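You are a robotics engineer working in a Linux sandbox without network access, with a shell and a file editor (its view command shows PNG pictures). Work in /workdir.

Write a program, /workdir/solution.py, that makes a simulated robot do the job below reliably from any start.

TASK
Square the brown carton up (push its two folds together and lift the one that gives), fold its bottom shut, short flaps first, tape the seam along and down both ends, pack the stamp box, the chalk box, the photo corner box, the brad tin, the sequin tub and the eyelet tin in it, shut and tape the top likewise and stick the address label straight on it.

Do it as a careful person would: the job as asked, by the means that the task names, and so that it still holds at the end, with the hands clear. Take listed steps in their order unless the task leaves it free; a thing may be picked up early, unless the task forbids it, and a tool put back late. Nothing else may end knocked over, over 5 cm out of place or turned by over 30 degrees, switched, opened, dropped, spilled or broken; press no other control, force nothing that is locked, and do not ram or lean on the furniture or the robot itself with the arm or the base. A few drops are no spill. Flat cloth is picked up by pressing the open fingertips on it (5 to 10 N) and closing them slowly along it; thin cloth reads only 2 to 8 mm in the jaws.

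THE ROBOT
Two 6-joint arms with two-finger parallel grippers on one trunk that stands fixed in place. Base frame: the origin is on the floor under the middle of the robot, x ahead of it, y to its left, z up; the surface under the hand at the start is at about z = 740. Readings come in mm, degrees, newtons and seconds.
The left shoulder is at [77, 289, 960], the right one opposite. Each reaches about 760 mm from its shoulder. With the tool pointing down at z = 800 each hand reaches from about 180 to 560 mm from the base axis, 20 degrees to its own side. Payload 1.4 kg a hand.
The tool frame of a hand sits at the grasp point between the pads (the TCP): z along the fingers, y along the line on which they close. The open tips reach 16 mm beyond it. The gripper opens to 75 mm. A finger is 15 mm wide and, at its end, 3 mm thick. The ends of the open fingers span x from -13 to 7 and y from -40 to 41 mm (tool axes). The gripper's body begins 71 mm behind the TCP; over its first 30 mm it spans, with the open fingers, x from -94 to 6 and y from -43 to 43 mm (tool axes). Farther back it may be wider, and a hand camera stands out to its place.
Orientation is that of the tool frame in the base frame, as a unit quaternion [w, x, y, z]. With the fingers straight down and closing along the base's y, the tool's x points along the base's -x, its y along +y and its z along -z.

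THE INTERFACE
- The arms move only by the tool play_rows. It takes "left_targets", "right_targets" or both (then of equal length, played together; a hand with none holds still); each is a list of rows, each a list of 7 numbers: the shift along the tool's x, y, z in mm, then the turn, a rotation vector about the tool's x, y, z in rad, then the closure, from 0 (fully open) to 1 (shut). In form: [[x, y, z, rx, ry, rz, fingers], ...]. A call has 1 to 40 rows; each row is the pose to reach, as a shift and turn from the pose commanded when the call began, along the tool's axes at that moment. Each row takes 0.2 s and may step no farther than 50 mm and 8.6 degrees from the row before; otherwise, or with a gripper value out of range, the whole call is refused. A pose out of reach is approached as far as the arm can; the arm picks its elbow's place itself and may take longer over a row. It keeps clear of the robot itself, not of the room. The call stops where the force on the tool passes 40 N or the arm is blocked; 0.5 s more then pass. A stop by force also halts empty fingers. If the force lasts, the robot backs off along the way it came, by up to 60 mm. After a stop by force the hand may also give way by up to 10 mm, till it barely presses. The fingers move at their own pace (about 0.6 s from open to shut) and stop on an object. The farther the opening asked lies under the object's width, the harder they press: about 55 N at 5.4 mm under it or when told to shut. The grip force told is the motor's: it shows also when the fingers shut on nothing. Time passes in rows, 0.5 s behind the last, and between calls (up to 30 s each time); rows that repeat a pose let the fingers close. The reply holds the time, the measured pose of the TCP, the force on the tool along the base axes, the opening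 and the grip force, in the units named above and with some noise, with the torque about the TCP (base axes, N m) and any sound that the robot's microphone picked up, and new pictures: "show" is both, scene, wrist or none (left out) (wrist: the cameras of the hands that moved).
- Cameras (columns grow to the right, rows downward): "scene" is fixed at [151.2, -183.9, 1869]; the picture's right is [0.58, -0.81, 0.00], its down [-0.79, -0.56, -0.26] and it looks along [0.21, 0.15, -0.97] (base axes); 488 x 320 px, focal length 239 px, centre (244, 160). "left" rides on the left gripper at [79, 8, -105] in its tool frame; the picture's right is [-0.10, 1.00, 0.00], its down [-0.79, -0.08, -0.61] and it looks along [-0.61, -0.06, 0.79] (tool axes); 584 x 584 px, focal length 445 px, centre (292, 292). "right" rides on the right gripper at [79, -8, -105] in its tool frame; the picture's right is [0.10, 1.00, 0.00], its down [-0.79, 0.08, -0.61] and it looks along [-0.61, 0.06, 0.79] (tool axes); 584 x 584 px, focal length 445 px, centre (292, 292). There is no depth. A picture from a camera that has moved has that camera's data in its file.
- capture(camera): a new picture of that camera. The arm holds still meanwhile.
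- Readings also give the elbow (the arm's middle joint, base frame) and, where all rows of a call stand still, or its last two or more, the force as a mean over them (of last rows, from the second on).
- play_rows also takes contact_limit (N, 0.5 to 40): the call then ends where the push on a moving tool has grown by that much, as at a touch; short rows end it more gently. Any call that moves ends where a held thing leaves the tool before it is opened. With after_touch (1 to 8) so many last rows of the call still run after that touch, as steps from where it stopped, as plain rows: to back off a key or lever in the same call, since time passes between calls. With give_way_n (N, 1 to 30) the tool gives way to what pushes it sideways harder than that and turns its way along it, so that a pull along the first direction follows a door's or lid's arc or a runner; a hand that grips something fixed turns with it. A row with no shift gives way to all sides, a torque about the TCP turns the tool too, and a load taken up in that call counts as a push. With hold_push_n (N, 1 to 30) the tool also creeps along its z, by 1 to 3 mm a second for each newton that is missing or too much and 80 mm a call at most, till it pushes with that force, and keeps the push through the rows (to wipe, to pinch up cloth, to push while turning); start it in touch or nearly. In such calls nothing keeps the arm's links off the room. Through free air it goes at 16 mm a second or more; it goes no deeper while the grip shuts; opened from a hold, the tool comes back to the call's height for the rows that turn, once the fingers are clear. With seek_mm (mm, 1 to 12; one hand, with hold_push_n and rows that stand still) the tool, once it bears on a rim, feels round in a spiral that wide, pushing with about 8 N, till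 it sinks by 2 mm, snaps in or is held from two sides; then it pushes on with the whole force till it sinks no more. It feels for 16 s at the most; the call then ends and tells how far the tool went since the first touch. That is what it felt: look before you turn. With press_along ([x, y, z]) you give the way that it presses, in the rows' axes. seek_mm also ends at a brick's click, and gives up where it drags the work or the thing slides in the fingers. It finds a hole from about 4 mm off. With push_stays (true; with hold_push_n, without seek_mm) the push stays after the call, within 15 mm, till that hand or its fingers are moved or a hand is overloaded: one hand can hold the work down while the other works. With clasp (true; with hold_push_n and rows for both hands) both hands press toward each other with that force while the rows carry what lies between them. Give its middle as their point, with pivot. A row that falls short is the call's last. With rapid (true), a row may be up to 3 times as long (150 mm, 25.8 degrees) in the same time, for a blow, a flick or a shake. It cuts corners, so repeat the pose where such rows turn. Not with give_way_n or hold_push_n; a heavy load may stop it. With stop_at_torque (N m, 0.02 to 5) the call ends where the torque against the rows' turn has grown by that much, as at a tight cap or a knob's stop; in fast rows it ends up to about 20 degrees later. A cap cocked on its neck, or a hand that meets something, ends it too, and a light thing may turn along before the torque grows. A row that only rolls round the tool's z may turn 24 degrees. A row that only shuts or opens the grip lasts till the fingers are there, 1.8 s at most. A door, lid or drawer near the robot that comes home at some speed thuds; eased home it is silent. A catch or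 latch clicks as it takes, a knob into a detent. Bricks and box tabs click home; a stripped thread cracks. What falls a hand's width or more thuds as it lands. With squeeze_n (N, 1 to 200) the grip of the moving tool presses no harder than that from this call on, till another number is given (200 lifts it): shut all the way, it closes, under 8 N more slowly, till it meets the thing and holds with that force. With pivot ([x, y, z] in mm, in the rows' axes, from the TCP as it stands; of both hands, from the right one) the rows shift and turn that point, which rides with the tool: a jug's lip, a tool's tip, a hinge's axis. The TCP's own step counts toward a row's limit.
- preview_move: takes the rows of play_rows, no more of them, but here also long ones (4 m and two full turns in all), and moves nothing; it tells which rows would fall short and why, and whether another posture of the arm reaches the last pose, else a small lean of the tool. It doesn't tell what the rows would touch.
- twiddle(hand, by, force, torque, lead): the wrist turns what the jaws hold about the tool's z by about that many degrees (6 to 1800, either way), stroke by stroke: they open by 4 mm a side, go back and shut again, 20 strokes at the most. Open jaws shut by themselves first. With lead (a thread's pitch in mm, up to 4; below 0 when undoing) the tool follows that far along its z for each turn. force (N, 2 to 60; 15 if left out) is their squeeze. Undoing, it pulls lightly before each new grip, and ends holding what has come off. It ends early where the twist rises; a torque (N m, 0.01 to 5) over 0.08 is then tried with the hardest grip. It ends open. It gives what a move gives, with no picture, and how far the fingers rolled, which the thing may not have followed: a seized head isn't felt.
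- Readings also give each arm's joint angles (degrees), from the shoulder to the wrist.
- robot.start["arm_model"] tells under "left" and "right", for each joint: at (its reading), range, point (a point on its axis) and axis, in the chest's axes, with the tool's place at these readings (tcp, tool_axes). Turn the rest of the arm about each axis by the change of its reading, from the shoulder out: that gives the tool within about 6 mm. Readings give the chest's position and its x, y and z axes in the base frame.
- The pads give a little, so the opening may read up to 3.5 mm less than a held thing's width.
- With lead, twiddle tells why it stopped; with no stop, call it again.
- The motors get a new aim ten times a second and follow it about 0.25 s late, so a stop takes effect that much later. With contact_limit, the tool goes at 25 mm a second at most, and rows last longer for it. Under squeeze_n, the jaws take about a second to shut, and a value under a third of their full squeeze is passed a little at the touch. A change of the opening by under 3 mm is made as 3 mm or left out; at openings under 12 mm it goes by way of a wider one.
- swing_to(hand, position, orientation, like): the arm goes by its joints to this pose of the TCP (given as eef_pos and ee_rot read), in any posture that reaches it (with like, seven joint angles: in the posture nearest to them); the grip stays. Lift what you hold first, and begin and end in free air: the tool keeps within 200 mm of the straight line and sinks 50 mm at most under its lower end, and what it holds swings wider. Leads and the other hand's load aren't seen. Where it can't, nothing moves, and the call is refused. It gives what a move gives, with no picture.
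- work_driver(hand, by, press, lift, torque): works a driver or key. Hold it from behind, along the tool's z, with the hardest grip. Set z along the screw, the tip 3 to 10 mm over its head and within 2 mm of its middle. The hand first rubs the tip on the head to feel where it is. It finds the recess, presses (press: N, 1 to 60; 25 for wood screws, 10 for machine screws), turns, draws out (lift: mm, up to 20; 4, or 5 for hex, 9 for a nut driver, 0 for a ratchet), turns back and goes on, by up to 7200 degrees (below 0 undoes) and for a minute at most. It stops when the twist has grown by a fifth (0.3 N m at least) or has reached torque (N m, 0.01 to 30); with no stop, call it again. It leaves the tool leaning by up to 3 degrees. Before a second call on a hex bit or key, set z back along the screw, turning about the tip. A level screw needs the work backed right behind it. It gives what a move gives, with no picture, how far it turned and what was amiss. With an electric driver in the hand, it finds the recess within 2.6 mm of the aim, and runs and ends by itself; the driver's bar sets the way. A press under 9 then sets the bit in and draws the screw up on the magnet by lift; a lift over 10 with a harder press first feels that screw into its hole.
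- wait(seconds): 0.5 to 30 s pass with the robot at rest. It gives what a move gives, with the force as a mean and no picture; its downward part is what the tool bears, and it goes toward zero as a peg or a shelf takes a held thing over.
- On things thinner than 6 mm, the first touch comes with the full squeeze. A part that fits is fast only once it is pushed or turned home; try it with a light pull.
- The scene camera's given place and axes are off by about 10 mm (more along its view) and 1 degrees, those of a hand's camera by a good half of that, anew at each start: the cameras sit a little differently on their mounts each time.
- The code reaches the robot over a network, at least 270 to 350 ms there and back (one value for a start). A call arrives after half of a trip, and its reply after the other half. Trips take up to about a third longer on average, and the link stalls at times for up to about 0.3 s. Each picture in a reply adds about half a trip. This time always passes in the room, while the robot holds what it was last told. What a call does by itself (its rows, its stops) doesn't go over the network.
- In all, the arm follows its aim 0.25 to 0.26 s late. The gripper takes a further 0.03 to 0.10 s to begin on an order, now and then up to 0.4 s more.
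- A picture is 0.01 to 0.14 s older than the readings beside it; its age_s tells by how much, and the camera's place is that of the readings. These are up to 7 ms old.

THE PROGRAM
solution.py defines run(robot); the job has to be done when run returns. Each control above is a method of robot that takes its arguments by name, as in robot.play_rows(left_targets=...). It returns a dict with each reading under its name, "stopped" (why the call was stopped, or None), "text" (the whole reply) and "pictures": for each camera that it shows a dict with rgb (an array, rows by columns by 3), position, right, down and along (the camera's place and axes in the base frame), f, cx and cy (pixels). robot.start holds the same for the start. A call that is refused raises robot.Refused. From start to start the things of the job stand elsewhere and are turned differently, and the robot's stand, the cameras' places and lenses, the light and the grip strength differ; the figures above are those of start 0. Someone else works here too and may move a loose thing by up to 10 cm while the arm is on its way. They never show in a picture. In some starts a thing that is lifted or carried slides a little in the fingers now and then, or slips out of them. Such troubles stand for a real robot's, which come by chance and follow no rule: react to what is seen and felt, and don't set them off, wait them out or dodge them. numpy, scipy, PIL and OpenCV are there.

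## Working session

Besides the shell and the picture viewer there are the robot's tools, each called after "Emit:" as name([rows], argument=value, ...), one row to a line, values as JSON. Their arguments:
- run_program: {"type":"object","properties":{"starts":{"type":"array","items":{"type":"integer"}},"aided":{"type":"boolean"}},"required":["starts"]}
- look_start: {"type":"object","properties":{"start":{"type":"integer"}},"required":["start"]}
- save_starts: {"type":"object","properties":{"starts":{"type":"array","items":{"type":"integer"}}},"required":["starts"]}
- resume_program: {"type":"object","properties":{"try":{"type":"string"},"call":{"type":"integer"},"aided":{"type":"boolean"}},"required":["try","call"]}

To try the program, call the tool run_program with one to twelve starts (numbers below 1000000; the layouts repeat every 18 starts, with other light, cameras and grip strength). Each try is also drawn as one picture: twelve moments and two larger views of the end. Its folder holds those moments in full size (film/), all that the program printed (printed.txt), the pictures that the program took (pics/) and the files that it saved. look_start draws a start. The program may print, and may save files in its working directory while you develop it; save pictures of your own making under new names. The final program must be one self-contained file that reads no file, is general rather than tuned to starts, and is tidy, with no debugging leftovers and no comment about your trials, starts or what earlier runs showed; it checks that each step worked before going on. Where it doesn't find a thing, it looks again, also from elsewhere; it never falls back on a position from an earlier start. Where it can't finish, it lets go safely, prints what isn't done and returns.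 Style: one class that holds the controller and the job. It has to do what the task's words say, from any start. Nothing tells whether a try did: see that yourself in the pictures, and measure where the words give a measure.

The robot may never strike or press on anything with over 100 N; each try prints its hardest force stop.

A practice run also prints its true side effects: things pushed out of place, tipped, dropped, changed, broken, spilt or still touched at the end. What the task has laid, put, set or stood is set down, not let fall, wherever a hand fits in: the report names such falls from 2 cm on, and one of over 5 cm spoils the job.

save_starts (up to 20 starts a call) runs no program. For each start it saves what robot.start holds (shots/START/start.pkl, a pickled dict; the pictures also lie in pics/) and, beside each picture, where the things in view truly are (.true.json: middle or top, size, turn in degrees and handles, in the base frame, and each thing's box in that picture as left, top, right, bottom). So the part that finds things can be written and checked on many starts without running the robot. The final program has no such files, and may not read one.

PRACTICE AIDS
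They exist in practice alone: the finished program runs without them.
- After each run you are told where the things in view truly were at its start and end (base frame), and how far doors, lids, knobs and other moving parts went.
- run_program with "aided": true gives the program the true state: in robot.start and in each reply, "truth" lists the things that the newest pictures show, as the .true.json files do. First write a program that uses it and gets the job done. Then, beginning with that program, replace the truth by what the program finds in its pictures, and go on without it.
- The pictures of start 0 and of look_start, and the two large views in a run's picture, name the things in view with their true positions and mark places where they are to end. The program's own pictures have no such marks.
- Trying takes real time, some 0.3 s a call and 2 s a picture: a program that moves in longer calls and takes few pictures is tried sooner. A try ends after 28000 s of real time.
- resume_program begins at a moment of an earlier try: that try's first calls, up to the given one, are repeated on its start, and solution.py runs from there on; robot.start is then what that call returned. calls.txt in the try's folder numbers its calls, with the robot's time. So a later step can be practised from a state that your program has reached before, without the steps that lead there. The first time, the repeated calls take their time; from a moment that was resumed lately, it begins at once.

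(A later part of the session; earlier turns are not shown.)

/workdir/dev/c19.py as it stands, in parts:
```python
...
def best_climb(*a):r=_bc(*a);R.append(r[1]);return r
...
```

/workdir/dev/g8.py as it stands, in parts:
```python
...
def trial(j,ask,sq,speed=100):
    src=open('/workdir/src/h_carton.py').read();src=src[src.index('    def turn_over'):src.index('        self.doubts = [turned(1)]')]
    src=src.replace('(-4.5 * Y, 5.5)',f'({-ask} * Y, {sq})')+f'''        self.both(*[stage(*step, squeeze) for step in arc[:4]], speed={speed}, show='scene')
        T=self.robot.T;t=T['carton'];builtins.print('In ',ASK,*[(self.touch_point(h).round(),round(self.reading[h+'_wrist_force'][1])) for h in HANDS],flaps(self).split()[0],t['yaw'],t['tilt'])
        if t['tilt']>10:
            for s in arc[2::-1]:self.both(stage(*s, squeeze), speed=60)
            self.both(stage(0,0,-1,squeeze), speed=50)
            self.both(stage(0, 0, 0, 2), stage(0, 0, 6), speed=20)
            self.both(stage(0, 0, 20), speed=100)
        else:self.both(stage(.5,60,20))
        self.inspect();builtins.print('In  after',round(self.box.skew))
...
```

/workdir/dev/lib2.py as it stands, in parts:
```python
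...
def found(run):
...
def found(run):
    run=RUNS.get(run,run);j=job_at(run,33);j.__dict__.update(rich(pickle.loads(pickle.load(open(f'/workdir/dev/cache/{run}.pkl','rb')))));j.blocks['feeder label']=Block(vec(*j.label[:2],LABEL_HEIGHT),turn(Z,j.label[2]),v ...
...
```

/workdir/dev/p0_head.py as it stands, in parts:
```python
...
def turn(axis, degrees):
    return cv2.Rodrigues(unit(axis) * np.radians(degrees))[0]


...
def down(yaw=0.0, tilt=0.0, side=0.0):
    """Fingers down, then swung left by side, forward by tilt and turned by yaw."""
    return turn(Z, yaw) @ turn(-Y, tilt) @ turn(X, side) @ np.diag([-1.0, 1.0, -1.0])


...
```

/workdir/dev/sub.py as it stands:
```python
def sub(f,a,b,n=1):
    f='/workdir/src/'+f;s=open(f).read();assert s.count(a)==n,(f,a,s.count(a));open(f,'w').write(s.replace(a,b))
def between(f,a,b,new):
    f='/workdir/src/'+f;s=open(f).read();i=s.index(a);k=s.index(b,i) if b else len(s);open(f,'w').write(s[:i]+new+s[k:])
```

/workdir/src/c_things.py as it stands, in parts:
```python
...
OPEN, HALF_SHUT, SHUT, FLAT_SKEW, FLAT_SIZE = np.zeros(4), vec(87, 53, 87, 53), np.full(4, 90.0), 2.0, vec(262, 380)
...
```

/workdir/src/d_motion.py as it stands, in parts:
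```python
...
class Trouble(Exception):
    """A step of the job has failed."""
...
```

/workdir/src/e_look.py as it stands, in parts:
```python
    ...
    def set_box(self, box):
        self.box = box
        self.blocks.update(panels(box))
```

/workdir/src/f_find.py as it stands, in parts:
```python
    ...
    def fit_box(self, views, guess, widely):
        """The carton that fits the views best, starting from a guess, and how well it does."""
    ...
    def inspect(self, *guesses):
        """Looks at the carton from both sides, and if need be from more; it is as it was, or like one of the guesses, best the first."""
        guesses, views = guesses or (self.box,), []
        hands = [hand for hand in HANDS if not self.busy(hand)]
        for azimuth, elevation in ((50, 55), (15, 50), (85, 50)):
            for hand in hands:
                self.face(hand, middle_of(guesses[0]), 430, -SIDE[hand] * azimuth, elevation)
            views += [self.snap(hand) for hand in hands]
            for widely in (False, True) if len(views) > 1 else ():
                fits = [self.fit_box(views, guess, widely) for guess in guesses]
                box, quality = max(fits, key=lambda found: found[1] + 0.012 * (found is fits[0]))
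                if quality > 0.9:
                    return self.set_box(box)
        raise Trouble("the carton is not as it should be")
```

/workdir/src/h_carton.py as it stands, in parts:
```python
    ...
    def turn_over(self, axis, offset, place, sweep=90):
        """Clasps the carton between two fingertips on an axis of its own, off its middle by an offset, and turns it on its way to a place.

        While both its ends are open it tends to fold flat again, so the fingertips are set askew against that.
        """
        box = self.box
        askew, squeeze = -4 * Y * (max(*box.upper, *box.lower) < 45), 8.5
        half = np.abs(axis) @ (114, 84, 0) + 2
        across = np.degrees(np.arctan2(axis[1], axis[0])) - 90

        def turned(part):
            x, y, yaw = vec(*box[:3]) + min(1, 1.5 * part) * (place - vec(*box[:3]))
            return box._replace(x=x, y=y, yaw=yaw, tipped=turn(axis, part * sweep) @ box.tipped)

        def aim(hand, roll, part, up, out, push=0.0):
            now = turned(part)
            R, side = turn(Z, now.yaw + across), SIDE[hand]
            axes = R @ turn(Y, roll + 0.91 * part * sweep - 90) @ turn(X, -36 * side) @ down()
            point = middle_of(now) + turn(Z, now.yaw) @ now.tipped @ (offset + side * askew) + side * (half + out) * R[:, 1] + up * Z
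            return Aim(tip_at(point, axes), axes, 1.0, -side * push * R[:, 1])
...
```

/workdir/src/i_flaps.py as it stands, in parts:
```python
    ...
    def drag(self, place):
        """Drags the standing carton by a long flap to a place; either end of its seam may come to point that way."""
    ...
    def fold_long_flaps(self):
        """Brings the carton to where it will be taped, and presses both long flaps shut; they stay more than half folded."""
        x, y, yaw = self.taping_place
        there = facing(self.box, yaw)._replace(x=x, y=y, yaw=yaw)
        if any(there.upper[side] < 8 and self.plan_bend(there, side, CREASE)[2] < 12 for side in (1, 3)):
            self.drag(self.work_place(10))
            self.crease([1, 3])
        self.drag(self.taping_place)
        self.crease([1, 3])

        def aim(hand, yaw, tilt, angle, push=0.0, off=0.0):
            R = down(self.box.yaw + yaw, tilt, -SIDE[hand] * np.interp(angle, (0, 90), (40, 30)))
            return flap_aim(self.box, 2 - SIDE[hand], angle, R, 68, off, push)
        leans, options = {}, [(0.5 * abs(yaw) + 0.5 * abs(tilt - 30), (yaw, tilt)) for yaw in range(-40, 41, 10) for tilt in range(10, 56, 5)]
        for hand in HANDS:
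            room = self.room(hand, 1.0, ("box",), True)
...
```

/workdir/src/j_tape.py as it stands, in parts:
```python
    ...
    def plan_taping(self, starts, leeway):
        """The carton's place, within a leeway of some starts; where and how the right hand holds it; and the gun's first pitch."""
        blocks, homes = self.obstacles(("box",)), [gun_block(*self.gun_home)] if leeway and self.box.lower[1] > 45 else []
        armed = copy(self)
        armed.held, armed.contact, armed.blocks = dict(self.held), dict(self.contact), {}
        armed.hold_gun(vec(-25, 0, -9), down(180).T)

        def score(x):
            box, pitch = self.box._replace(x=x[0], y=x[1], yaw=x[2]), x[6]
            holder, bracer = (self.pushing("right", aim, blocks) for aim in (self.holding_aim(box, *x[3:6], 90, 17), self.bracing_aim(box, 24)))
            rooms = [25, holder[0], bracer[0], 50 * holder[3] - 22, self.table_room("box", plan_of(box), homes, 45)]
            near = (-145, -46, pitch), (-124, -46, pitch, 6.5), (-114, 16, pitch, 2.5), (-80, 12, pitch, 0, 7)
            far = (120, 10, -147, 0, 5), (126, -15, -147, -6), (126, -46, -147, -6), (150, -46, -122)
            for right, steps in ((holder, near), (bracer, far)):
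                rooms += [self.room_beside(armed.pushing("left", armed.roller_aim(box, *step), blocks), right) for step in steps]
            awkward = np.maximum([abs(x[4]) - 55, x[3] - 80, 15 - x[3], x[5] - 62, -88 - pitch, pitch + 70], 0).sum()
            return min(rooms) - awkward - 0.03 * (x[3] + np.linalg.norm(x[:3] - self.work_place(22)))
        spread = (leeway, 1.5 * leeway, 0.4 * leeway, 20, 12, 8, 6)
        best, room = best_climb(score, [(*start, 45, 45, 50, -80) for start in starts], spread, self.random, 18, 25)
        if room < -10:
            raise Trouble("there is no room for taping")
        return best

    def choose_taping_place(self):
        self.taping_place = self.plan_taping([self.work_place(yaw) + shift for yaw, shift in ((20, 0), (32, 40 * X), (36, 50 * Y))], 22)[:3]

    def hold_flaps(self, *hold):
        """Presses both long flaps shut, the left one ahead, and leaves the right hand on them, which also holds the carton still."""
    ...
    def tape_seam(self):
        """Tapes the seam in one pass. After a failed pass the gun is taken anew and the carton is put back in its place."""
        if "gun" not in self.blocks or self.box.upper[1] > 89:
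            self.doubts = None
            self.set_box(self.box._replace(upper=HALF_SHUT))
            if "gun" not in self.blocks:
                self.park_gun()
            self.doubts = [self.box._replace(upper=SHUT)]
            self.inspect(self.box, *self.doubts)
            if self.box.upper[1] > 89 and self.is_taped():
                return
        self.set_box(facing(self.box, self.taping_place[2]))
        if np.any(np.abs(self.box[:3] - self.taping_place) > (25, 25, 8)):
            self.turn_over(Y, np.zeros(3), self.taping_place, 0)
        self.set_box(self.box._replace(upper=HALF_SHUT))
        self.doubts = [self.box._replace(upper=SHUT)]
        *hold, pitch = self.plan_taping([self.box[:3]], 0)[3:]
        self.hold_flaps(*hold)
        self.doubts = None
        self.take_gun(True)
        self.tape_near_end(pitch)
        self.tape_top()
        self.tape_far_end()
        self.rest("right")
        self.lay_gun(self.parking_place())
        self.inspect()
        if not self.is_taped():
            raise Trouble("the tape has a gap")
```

```bash
cd /workdir/dev; cat c15.py; cat lib2.py | head -120
```

```text
exec(open('lib2.py').read())
j=job_at('131_start71',470);name='stamp box'
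for n,b in j.blocks.items():
    if not n.startswith('box'):print(n,b.centre,round(yaw_of(b)))
print(j.mat,j.box[:3]);print(j.plan_grasp(name,j.blocks[name]))
block=j.blocks[name];grip=opening(14)
mat = Block(vec(*j.mat[:2], TABLE), turn(Z, j.mat[2]), vec(*MAT_HALF - 8, 50));print('matgap',gap_to_blocks(footprint_balls(block), stacked([mat])))
rooms = {hand: j.room(hand, grip, (name,), True) for hand in HANDS};shifted = lambda shift: block._replace(centre=block.centre + shift)
def aim(yaw, tilt, shift, push=NO_PUSH):return Aim(tip_at(block.centre + block.half[2] * Z + shift, down(yaw, tilt)), down(yaw, tilt), grip, push)
def plan_press(shift):
    options = [(0.1 * abs(tilt), (hand, yaw, tilt)) for hand in HANDS for yaw in range(-120, 121, 20) for tilt in range(-40, 46, 5)]
    return roomiest(options, lambda way: (rooms[way[0]](*aim(*way[1:], at)) for at in (0, shift, 45 * Z, shift + 45 * Z)), 14)
print(plan_press(0*Z))
for L in(45,70,100,130):
  for w in range(0,360,20):
    s=L*heading(w);a=min(j.table_room(name, shifted(part * s), [mat]) + 12 * (1 - part) for part in (1, 0.7, 0.4));b=min(j.table_room(name, shifted(part * s), []) + 12 * (1 - part) for part in (1, 0.7, 0.4))
    if b>-8:print(L,w,round(a),round(b),round(j.plan_grasp(name,shifted(s))[1]),round(plan_press(s)[1]))
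import pickle,glob,sys,time
exec(compile(''.join(open(f).read() for f in sorted(glob.glob('/workdir/src/[a-y]_*.py'))+['/workdir/dev/dev2.py']),'ALL','exec'))
class Dry:
    Refused=RuntimeError
    def __init__(s,start):
        s.start=start;s.pics=start.get('pictures');s.r={k:v for k,v in start.items() if k not in('pictures','arm_model')};s.n=0;s.cmd={};s.q={};s.T={}
        for h in HANDS:
            w,x,y,z=start[h+'_ee_rot'];s.cmd[h]=(A(*start[h+'_eef_pos']),Rotation.from_quat([x,y,z,w]).as_matrix());s.q[h]=inverse(RATED[h],*s.cmd[h])[0]
    def play_rows(s,**k):
        s.n+=1
        for h in HANDS:
            if h+'_targets' in k:
                p0,R0=s.cmd[h]
                for r in np.array(k[h+'_targets']):
                    p,R=p0+R0@r[:3],R0@Rotation.from_rotvec(r[3:6]).as_matrix();qc=inverse(RATED[h],p,R)[0]-DROOP;L=lag_limit(qc)-BACKLASH;s.q[h]=np.clip(s.q[h],qc-L,qc+L)
                s.cmd[h]=(p,R);s.put(h,r[6]);n=len(k[h+'_targets'])
        s.r['time']+=n*.2+.8
        return dict(s.r,stopped=None,text='',pictures={})
    def put(s,h,grip):
        p,R=forward(RATED[h],s.q[h])[:2];x,y,z,w=Rotation.from_matrix(R).as_quat();q=np.degrees(s.q[h])*([-1,1,1,1,1,-1] if h=='left' else [1,1,1,1,-1,1])+[0,0,90,0,90,0]
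        s.r.update({h+'_eef_pos':list(p),h+'_ee_rot':[w,x,y,z],h+'_joint angles':list(np.insert(q,2,0)),h+'_width':75*(1-grip)})
    def swing_to(s,**k):return s.capture()
    def capture(s,**k):s.n+=1;return dict(s.r,stopped=None,text='',pictures=s.pics)
    def wait(s,seconds):s.r['time']+=seconds;return s.capture()
def dry(n):return Job(Dry(pickle.load(open(f'/workdir/shots/{n}/start.pkl','rb'))))
def loadrun(run):
    d=glob.glob(f'/workdir/runs/{run}*')[0];L=pickle.load(open(d+'/log.pkl','rb'));S,blind=pickle.load(open(d+'/states2.pkl','rb'));return L,S,blind
def job_at(run,idx=-1):
    L,S,blind=loadrun(run);r=dict(L['log'][0][2])
    for l in (L['log'][:idx+1] if idx>=0 else L['log']):r.update(l[2])
    j=Job(Dry(r));restore(j,S[(round(r['time'],1),)+tuple(np.round(r['left_eef_pos']))+tuple(np.round(r['right_eef_pos']))],blind)
    for h in HANDS:j.robot.cmd[h]=forward(RATED[h],j.command[h])[:2]
    return j
def truths(L):return {t['name'].replace('brown carton ','').replace('brown ',''):t for l in L['log'] for t in l[2].get('truth',[])}
def project(j,v,P):
    eye,ax=j.camera(v);s=(np.atleast_2d(P)-eye)@ax;f,cx,cy=v.lens
    return s[:,:2]/np.maximum(s[:,2:],1e-3)*f+[cx-.5,cy-.5],s[:,2]
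EDG=[(a,b) for a in range(8) for b in range(a) if bin(a^b).count('1')==1]
def overlay(j,v,blocks=None,parts=(),mask=None):
    im=v.rgb.copy()
    if mask:m=j.mask(v,mask);im[m&~ndimage.binary_erosion(m)]=(255,0,255)
    for n,b in (j.blocks if blocks is None else blocks).items():
        if n=='table':continue
        C=corners(b)
        for a,c in EDG:
            uv,z=project(j,v,np.linspace(C[a],C[c],30));uv=uv[z>30]
            if len(uv)>1:cv2.polylines(im,[np.round(np.clip(uv,-3000,3000)*8).astype(np.int32)],False,(0,255,255),1,cv2.LINE_AA,3)
    for p in parts:
        uv,z=project(j,v,p)
        if z.min()>20:cv2.polylines(im,[np.round(cv2.convexHull(uv.astype(np.float32))*8).astype(np.int32)],True,(0,0,255),1,cv2.LINE_AA,3)
    return im
def show(ims,cols=3,scale=.7,out='/workdir/v/a.png'):
    ims=[cv2.resize(i,None,fx=scale,fy=scale,interpolation=cv2.INTER_AREA) for i in ims];ims+=[ims[0]*0]*(-len(ims)%cols)
    cv2.imwrite(out,np.vstack([np.hstack(ims[i:i+cols]) for i in range(0,len(ims),cols)])[...,::-1])
def alltruth(run):
    L,_,_=loadrun(run);return truths(L)
def views_of(run):return [rich(v[1]) for v in loadrun(run)[0]['views']]
def found(run):
    "job after the survey, with all things found (cached)"
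    import os
    j=job_at(run,33);f=f'/workdir/dev/cache/{run}.pkl';os.makedirs('/workdir/dev/cache',exist_ok=True)
    if not os.path.exists(f):
        k=job_at(run,33);L,S,blind=loadrun(run);V=views_of(run)[:16];k.arm=dict(RATED);k.blocks={'table':k.blocks['table']}
        k.mount=rich(pickle.loads(L['views'][15][2]))['mount'];k.calibrate(V)
        print([k.find(n,V) for n in('leaflet','feeder','gun',*ITEMS)]);k.gun_home=gun_place(k.blocks['gun']);pickle.dump(dump(k),open(f,'wb'))
    j.__dict__.update(rich(pickle.loads(pickle.load(open(f,'rb')))));return j
AUD={};TRACE=[]
def make_dry():
    Job.snap=lambda j,h:None;Job.find=lambda j,n,v:True;Job.miss=lambda j,h:np.zeros(3);Job.heard=lambda j,s:True
    Job.touch_point=lambda j,h:j.aim[h].p+j.aim[h].R@j.contact[h]
    def insp(j,*g):
        g=g[0] if g else j.box
        for h in HANDS:
            if not j.busy(h):j.face(h,middle_of(g),430,-SIDE[h]*50,55)
        j.set_box(g)
    Job.inspect=insp;Job.seize=lambda j,h,n,w,f:j.grip(h,1.0)
    Job.is_taped=lambda j:len([j.look(*s) or 0 for s in [('right',top_of(j.box)-114*heading(j.box.yaw)-40*Z,300,j.box.yaw+20,50),('left',top_of(j.box)+114*heading(j.box.yaw)-40*Z,280,j.box.yaw-125,40)]])
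    Job.check_packing=lambda j:[j.blocks.pop(n) for n in ITEMS];Job.follow_near_end=lambda j,p:j.set_box(j.box._replace(upper=SHUT))
    def fl(j):
        j.nl=getattr(j,'nl',0)+1;j.look('left',top_of(j.box),300,-50,65);return vec(*top_of(j.box)[:2],j.box.yaw) if j.nl>1 else None
    Job.find_laid_label=fl
    Job.roller=lambda j:(j.touch_point('left')-top_of(j.box))@turn(Z,j.box.yaw)-(20*Z if (j.touch_point('left')-top_of(j.box))@heading(j.box.yaw)>120 and j.aim['left'].push[2]<-4 else 0)
    play=Job.play
    def audited(j,paths,**k):
        rows={h:j.commands(h,p) for h,p in paths.items()}
        names=[n for n in j.blocks if not n.startswith(('box','table'))]
        for i in range(1,len(next(iter(rows.values())))):
            B={};C={}
            for h in HANDS:
                c,_,a=rows[h][i] if h in rows else (j.command[h],0,j.aim[h]);q,r=inverse(j.arm[h],a.p,a.R)
                B[h]=arm_balls(j.arm[h],q,np.vstack([hand_balls(a.grip),j.held[h].balls]));C[h]=arm_balls(RATED[h],c,hand_balls(a.grip))
                if h in rows:
                    AUD['joint']=min(AUD.get('joint',99),r);AUD['robot']=min(AUD.get('robot',99),gap_to_robot(j.arm[h],B[h]))
                    for n in names:AUD[n]=min(AUD.get(n,99),gap_to_blocks(B[h],stacked([j.blocks[n]])))
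            AUD['arms']=min(AUD.get('arms',99),gap_between(*B.values()));AUD['cmd']=min(AUD.get('cmd',99),gap_between(*C.values())-30)
            if TRACE and gap_between(*C.values())-30<TRACE[0]:
                D=cdist(C['left'][:,:3],C['right'][:,:3])-C['left'][:,3:]-C['right'][:,3];import inspect
                kk=([f.function for f in inspect.stack()[1:7] if f.function not in('move','go','both','play','<module>')][:2],j.robot.n)
                TRACE.append((kk,round(D.min()),[int(x) for x in np.unravel_index(D.argmin(),D.shape)],round(gap_between(*B.values()))))
        return play(j,paths,**k)
    Job.play=audited
def do(j,name,*a,lim=12):
    AUD.clear();t=time.time();t0=j.reading['time']
    try:getattr(j,name)(*a);e=''
    except Trouble as x:e='TROUBLE '+str(x)
    low={k:round(v) for k,v in AUD.items() if v<(3 if k=='joint' else lim)}
    if AUD or e:print(f"  {name}{[x for x in a if isinstance(x,str)] or ''} {j.reading['time']-t0:.0f}s cpu{time.time()-t:.0f}",low or '',e)
    return not e
def rows_of(run,n,hand):
    "joint commands of call n"
    L,_,_=loadrun(run);j=job_at(run,n-1);p0,R0=forward(RATED[hand],j.command[hand])[:2]
    return j,[(inverse(RATED[hand],p0+R0@r[:3],R0@Rotation.from_rotvec(r[3:6]).as_matrix())[0],r[6]) for r in np.array(L['log'][n][1][hand+'_targets'])]
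RUNS={0:'104_start0',2:'104_start2',4:'104_start4',5:'104_start5',10:'099_start10',**{k:f'105_start{k}' for k in(1,3,6,7,8,9,11,12,13,14,15,16)}}
def loadrun(run):
    d=(glob.glob(f'/workdir/runs/{run}')+glob.glob(f'/workdir/runs/{run}_*'))[0];L=pickle.load(open(d+'/log.pkl','rb'));S,blind=pickle.load(open(d+'/states2.pkl','rb'));return L,S,blind
def surveyed(run):
    k=job_at(run,33);L,S,blind=loadrun(run);V=[rich(v[1]) for v in L['views'][:16]];k.arm=dict(RATED);k.blocks={'table':k.blocks['table']}
    k.mount=rich(pickle.loads(L['views'][15][2]))['mount'];T={t['name']:t for l in L['log'][:34] for t in l[2].get('truth',[])};return k,V,T
def found(run):
    run=RUNS.get(run,run);j=job_at(run,33);j.__dict__.update(rich(pickle.loads(pickle.load(open(f'/workdir/dev/cache/{run}.pkl','rb')))));j.blocks['feeder label']=Block(vec(*j.label[:2],LABEL_HEIGHT),turn(Z,j.label[2]),vec(*LABEL_HALF,0)+4);return j
```

```bash
cd /workdir/dev; cat c19.py; OMP_NUM_THREADS=1 timeout 500 python c19.py 2>&1 | tail -50
```

```text
exec(open('lib2.py').read())
import re,os
_ld=loadrun;_bc=best_climb;R=[]
def best_climb(*a):r=_bc(*a);R.append(r[1]);return r
for d in sorted(glob.glob('/workdir/runs/13[01]_*')):
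    run=os.path.basename(d);t=open(d+'/dev.txt').read();X_=_ld(run);loadrun=lambda r:X_;o=[]
    for m in re.finditer(r'fold_long_flaps (\d+)-(\d+)',t):
        j=job_at(run,int(m[2]));j.set_box(facing(j.box,j.taping_place[2]));dd=(vec(*j.box[:2],0)-vec(*j.taping_place[:2],0))@turn(Z,j.box.yaw)
        for pl in(j.box[:3],j.taping_place):
            try:j.plan_taping([pl],0)
            except Trouble:pass
        o.append(f"{j.taping_place.round()} d({dd[0]:.0f},{dd[1]:.0f},{j.box.yaw-j.taping_place[2]:.0f}) r{R[-2]:.0f}/{R[-1]:.0f}".replace('.',''))
    print(run[9:],*o,'snap',re.findall(r'\(124, -45\)',t).__len__())
36 [397  23  26] d(0,0,-0) r16/17 [416 100  38] d(7,-1,1) r7/7 snap 8
38 [405  23  27] d(2,-2,-2) r6/17 [419  88  35] d(-1,-1,1) r8/8 snap 6
39 [396  12  26] d(4,1,-2) r15/17 [412 105  38] d(5,-5,-0) r-3/5 snap 6
40 [402  25  26] d(6,1,2) r17/17 [436  15  30] d(-0,-2,0) r14/14 snap 6
41 [398  15  26] d(10,-5,1) r17/17 [443  19  30] d(3,-0,0) r11/11 snap 8
42 [403  14  25] d(4,-3,-1) r15/15 [440  24  28] d(2,-6,0) r11/11 snap 9
43 [401  15  24] d(2,-2,2) r15/14 [446  42  29] d(3,-3,1) r8/8 snap 16
44 [407  19  28] d(7,-5,1) r14/16 [443  14  27] d(-7,-1,-1) r11/14 snap 6
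49 [405  17  25] d(2,-6,0) r14/15 [429  70  30] d(4,-13,-0) r1/8 snap 6
52 [393  13  27] d(8,-3,-0) r17/16 [441  32  30] d(1,-4,-0) r11/11 snap 9
53 [388  41  30] d(8,-12,-2) r2/13 [405  61  38] d(7,1,-0) r-3/2 snap 4
54 [397   8  29] d(5,3,-0) r17/17 [416  74  41] d(4,-1,-1) r6/10 snap 8
55 [387  16  31] d(5,-9,-1) r10/17 [405  52  39] d(3,-3,-1) r-2/3 snap 9
56 [396  10  30] d(-2,-4,-3) r11/18 [424  77  38] d(1,-5,-0) r5/10 snap 8
57 [393  10  29] d(2,-1,-1) r17/17 [410  62  39] d(4,-2,-0) r3/8 snap 8
63 [392  10  29] d(8,2,1) r16/17 [410  79  37] d(5,-6,-1) r-2/6 snap 8
64 [398  13  28] d(1,-11,-2) r17/17 [430  21  32] d(2,-1,0) r14/14 snap 6
65 [398  13  29] d(7,-3,-1) r17/17 [426  61  36] d(1,-3,-1) r6/11 snap 9
66 [398  17  30] d(9,-9,0) r17/17 [436   8  29] d(2,4,1) r13/13 snap 9
67 [391  12  28] d(7,-6,-0) r16/15 [429  38  31] d(5,-5,1) r9/11 snap 9
68 [445  42  33] d(4,-8,-4) r-8/11 [445  13  29] d(2,1,0) r14/14 snap 6
69 [442  33  29] d(3,-7,1) r9/12 [444   7  28] d(5,1,1) r15/15 snap 6
71 [386  18  31] d(2,-15,-2) r6/16 snap 4
```

```bash
cd /workdir/dev; cp -r ../src /workdir/src_131; python - <<'EOF'
from sub import *
sub('h_carton.py',"""            axes = R @ turn(Y, roll + 0.91 * part * sweep - 90) @ turn(X, -36 * side) @ down()
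""","""            roll = np.interp(part, (0, 1), np.maximum((roll, roll + 0.91 * sweep), 32))
            axes = R @ turn(Y, roll - 90) @ turn(X, -36 * side) @ down()
""")
sub('h_carton.py',"""        While both its ends are open it tends to fold flat again, so the fingertips are set askew against that.
""","""        While both its ends are open it tends to fold flat again, so the fingertips are set askew against that.
        They begin rolled by 32 degrees at least, since they hold poorly at a flatter angle.
""")
sub('f_find.py',"""            for widely in (False, True) if len(views) > 1 else ():
                fits = [self.fit_box(views, guess, widely) for guess in guesses]
                box, quality = max(fits, key=lambda found: found[1] + 0.012 * (found is fits[0]))
                if quality > 0.9:
""","""            fits = []
            for widely in (False, True) if len(views) > 1 else ():
                fits += [self.fit_box(views, guess, widely) for guess in guesses]
                box, quality = max(fits, key=lambda found: found[1] + 0.012 * (found is fits[0]))
                if quality > (0.9 if widely else 0.955):
""")
sub('j_tape.py',"""where and how the right hand holds it; and the gun's first pitch.\"\"\"""","""where and how the right hand holds it; the gun's first pitch; and their room.\"\"\"""")
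sub('j_tape.py',"""        best, room = best_climb(score, [(*start, 45, 45, 50, -80) for start in starts], spread, self.random, 18, 25)
        if room < -10:
            raise Trouble("there is no room for taping")
        return best
""","""        best, room = best_climb(score, [(*start, 45, 45, 50, -80) for start in starts], spread, self.random, 18, 25)
        return best[:3], best[3:6], best[6], room
""")
sub('j_tape.py',"(36, 50 * Y))], 22)[:3]","(36, 50 * Y))], 22)[0]")
sub('j_tape.py',"""        if np.any(np.abs(self.box[:3] - self.taping_place) > (25, 25, 8)):
            self.turn_over(Y, np.zeros(3), self.taping_place, 0)
        self.set_box(self.box._replace(upper=HALF_SHUT))
        self.doubts = [self.box._replace(upper=SHUT)]
        *hold, pitch = self.plan_taping([self.box[:3]], 0)[3:]
        self.hold_flaps(*hold)
""","""        place, hold, pitch, room = self.plan_taping([self.box[:3]], 0)
        if np.any(np.abs(place - self.taping_place) > ((25, 25, 8) if room > -4 else (4, 4, 2))):
            self.turn_over(Y, np.zeros(3), self.taping_place, 0)
            place, hold, pitch, room = self.plan_taping([self.box[:3]], 0)
        if room < -10:
            raise Trouble("there is no room for taping")
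        self.set_box(self.box._replace(upper=HALF_SHUT))
        self.doubts = [self.box._replace(upper=SHUT)]
        self.hold_flaps(*hold)
""")
sub('i_flaps.py',"""        x, y, yaw = self.taping_place
        there""","""        x, y, yaw = place = self.taping_place - turn(Z, self.taping_place[2]) @ FOLDING_DRIFT
        there""")
sub('i_flaps.py',"self.drag(self.taping_place)","self.drag(place)")
EOF
cat ../src/c_things.py
```

```text
# -------------------------------------------------------------------------- things

def cuboid(*spans):
    return np.array(list(product(*spans)), float)


def drum(x, y, radius, low, high):
    return np.array([vec(x, y, z) + radius * heading(a) for a in range(0, 360, 15) for z in (low, high)])


def placed(parts, x, y, yaw=0.0, z=0.0):
    R = turn(Z, yaw)
    return [part @ R.T + [x, y, z] for part in parts]


# Colours: the least and the most strength of the tint, and its direction with a tolerance.
COLOURS = {"mat": (26, 120, 200, 20), "wood": (12, 29, 300, 28), "card": (30.5, 50, 303, 13), "tape": (50, 190, 301, 11),
           "blue": (35, 190, 127, 20), "purple": (35, 190, 60, 18), "lime": (45, 190, 235, 13), "pink": (30, 90, 19, 13),
           "orange": (66, 190, 303, 9), "yellow": (62, 190, 280, 11), "red": (60, 190, 350, 14)}
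MAT_TINT = vec(-56, -20.5)
MAT_TOP, MAT_HALF = 741.0, vec(159.5, 219.7)
EDGE_BEFORE_MAT, EDGE_BEYOND_MAT, WALL_BESIDE_MAT = 190.0, 560.0, 580.0

# An item's slot lies along and across the carton's seam. The hand that brings it there faces that way along the seam,
# with that tilt, and holds it so far behind its middle; only some hands' wrists turn that far.
Item = namedtuple("Item", "colour size slot facing tilt behind hands", defaults=(HANDS,))
ITEMS = {"stamp box": Item("blue", vec(78, 46, 30), (-66, 40), 180, 28, 20, ("right",)),
         "chalk box": Item("purple", vec(72, 50, 22), (-68, -26), 180, 28, 20, ("right",)),
         "photo corner box": Item("lime", vec(62, 40, 34), (6, -26), 0, 8, 0),
         "brad tin": Item("orange", vec(52, 52, 24), (66, 40), 0, 40, 0),
         "sequin tub": Item("pink", vec(44, 44, 38), (6, 40), 0, 8, 0),
         "eyelet tin": Item("yellow", vec(48, 48, 30), (68, -30), 0, 42, 0)}


def is_round(name):
    return ITEMS[name].size[0] == ITEMS[name].size[1]


def item_balls(name):
    half = ITEMS[name].size / 2 - 6
    rim = [half[0] * heading(a)[:2] for a in range(0, 360, 30)] if is_round(name) else cuboid((-1, 0, 1), (-1, 1)) * half[:2]
    return np.array([(x, y, z, 6) for x, y in rim for z in (-half[2], half[2])])


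# The tape gun's own frame has its origin in the handle's middle; it lies on its side, with x toward the roller.
GUN_HEIGHT = TABLE + 29
ROLL, ROLLER, GUN_MIDDLE = vec(130, 27, 0), vec(235, -32.5, 0), vec(93.5, 18, 0)
GUN_PARTS = [cuboid((-59, 69), (-10, 10), (-15, 15)), drum(*ROLL[:2], 37, 24, 26)]
GUN_BALLS = np.array([(x, 0, 0, 20) for x in (-45, -15, 15, 45)]
                     + [(*(ROLL + 30 * heading(a))[:2], z, 27) for a in range(0, 360, 45) for z in (-8, 8)]
                     + [(x, y, z, r) for x, y, r in ((235, -32.5, 14), (222, -15, 11), (205, -12, 18)) for z in (-17, 0, 17)])
GUN_WEIGHT = (4.5, vec(90, 12, 0))

LABEL_HALF, FEEDER_HALF = vec(57, 38), vec(59, 60, 37.5)
LABEL_HEIGHT, FEEDER_BEHIND_LABEL = TABLE + 75, 26.0
LABEL_BALLS = np.array([(x, y, z, 12) for x, z in ((20, 0), (45, -10), (65, -25), (80, -45)) for y in (-28, 0, 28)])
LEAFLET_LEAN, LEAFLET_HALF = 25.0, vec(30, 210, 146)

# The carton: where its middle is, which way its seam runs, how it is tipped (a rotation), the angle between
# its walls, and by how much the flaps at its upper and at its lower end are folded in.
Carton = namedtuple("Carton", "x y yaw tipped skew upper lower")
STANDING, ON_SIDE, ON_END = np.eye(3), turn(X, 90), turn(Y, 90)
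OPEN, HALF_SHUT, SHUT, FLAT_SKEW, FLAT_SIZE = np.zeros(4), vec(87, 53, 87, 53), np.full(4, 90.0), 2.0, vec(262, 380)
HINGE_UP, FLAP, CREASE, CARTON_FLOOR = vec(47, 51, 47, 51), 80.0, 42.0, MAT_TOP + 8


def panels(box):
    """A carton's walls and flaps as blocks. Its sides count from the seam's far end to the left; even ones are short."""
    lean = 80 * heading(box.skew)
    folds = np.array([110 * X - lean, 110 * X + lean, -110 * X + lean, -110 * X - lean])
    spans = np.roll(folds, -1, axis=0) - folds
    blocks = {}
    for side, half in enumerate((80, 110, 80, 110)):
        along = spans[side] / (2 * half)
        out = vec(along[1], -along[0], 0)
        middle = folds[side] + half * along + 2 * out
        blocks[f"wall {side}"] = Block(middle, np.array([out, along, Z]).T, vec(2, half, HINGE_UP[side]))
        for name, up, angle in (("upper", Z, box.upper[side]), ("lower", -Z, box.lower[side])):
            c, s = cos(angle), sin(angle)
            axes = np.array([c * out + s * up, along, c * up - s * out]).T
            blocks[f"{name} {side}"] = Block(middle + HINGE_UP[side] * up + FLAP / 2 * axes[:, 2], axes, vec(2, half - 4, FLAP / 2))
    R = turn(Z, box.yaw) @ box.tipped
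    depth = max(np.abs(R[2] @ b.axes) @ b.half - R[2] @ b.centre for b in blocks.values())
    middle = vec(box.x, box.y, MAT_TOP + depth)
    return {"box " + name: Block(middle + R @ b.centre, R @ b.axes, b.half) for name, b in blocks.items()}


def carton_parts(box):
    """The carton's outline as convex parts."""
    points = {name: corners(block) for name, block in panels(box).items()}
    body = [name for name in points if "wall" in name or getattr(box, name.split()[1])[int(name[-1])] > 89]
    return [np.vstack([points.pop(name) for name in body])] + list(points.values())


def middle_of(box):
    blocks = panels(box)
    return (blocks["box wall 0"].centre + blocks["box wall 2"].centre) / 2


def folded(box, sides, angle):
    return box._replace(upper=np.where(np.isin(range(4), sides), angle, box.upper))


def facing(box, yaw):
    """The same standing carton, told with that end of its seam as the far one which points more nearly a given way."""
    near = yaw + wrap(box.yaw - yaw, 180)
    places = 2 * (cos(near - box.yaw) < 0)
    return box._replace(yaw=near, upper=np.roll(box.upper, places), lower=np.roll(box.lower, places))


def top_of(box):
    return middle_of(box) + 53 * Z


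def plan_of(box):
    """The rectangle that a standing carton covers."""
    return Block(top_of(box), turn(Z, box.yaw), vec(114, 84, 0))


def within(block, points):
    """Whether points (x, y) lie over or under a block that lies flat."""
    return np.all(np.abs((points - block.centre[:2]) @ block.axes[:2, :2]) < block.half[:2], axis=-1)


def yaw_of(block):
    return np.degrees(np.arctan2(block.axes[1, 0], block.axes[0, 0]))


def leaflet_block(x, y, yaw):
    axes = turn(Z, yaw) @ turn(Y, LEAFLET_LEAN)
    return Block(vec(x, y, TABLE) + axes @ (LEAFLET_HALF * [1, 0, 1]), axes, LEAFLET_HALF)


def gun_block(x, y, yaw):
    return Block(vec(x, y, GUN_HEIGHT) + turn(Z, yaw) @ GUN_MIDDLE, turn(Z, yaw), vec(154, 63, 29))


def gun_place(block):
    return vec(*(block.centre - block.axes @ GUN_MIDDLE)[:2], yaw_of(block))


def footprint_balls(block):
    """Points along the rim of a block that lies flat, at the height of the table."""
    rim = [(a, b, 0) for a, b in cuboid(np.linspace(-1, 1, 9), np.linspace(-1, 1, 9)) if max(abs(a), abs(b)) == 1]
    return np.array([(x, y, TABLE + 10, 0) for x, y, _ in block.centre + (rim * block.half) @ block.axes.T])
```

```bash
cd /workdir/dev; OMP_NUM_THREADS=1 timeout 500 python c15.py 2>&1 | tail -50
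```

```text
gun [296. 534. 769.] 100
[321.6  -9.4  -0.1] (np.float64(395.5468568497577), np.float64(9.579438215039831), np.float64(-59.77285957118527))
(('right', np.float64(17.48325842695408), -12), np.float64(-29.960406494277777))
matgap 10.567082610461114
(('right', -60, -30), 14)
45 0 10 20 -15 14
45 20 -5 23 -18 14
45 40 -18 33 -24 14
45 60 -28 48 -30 13
45 80 -34 43 -30 14
45 100 -34 27 -30 12
45 120 -28 13 -30 4
45 140 -18 1 -37 -6
45 160 -7 -7 -44 -13
45 200 -7 -7 -53 -13
45 220 1 1 -35 -6
45 240 13 13 -32 4
45 260 27 27 -30 12
45 280 35 43 -30 14
45 300 33 39 -30 14
45 320 29 31 -24 14
45 340 23 23 -18 14
70 0 -5 -5 8 10
70 20 -14 8 4 12
70 40 -35 31 -7 12
70 60 -40 52 -24 11
70 80 -40 47 -30 14
70 100 -40 23 -30 11
70 120 -39 0 -37 -7
70 240 0 0 -20 -7
70 260 23 23 -30 11
70 280 29 29 -30 14
70 300 14 14 -24 14
70 320 11 11 -7 14
70 340 -1 -1 4 9
100 20 -24 9 7 10
100 40 -40 34 4 11
100 60 -40 56 -26 11
100 80 -40 49 -30 14
100 100 -40 18 -30 6
100 260 18 18 -19 7
100 280 24 24 -30 14
100 320 -3 -3 2 11
130 20 -34 11 -8 10
130 40 -40 38 -1 11
130 60 -40 56 -18 12
130 80 -40 51 -26 14
130 100 -40 13 -30 0
130 260 13 13 -15 4
130 280 19 19 -27 13
```

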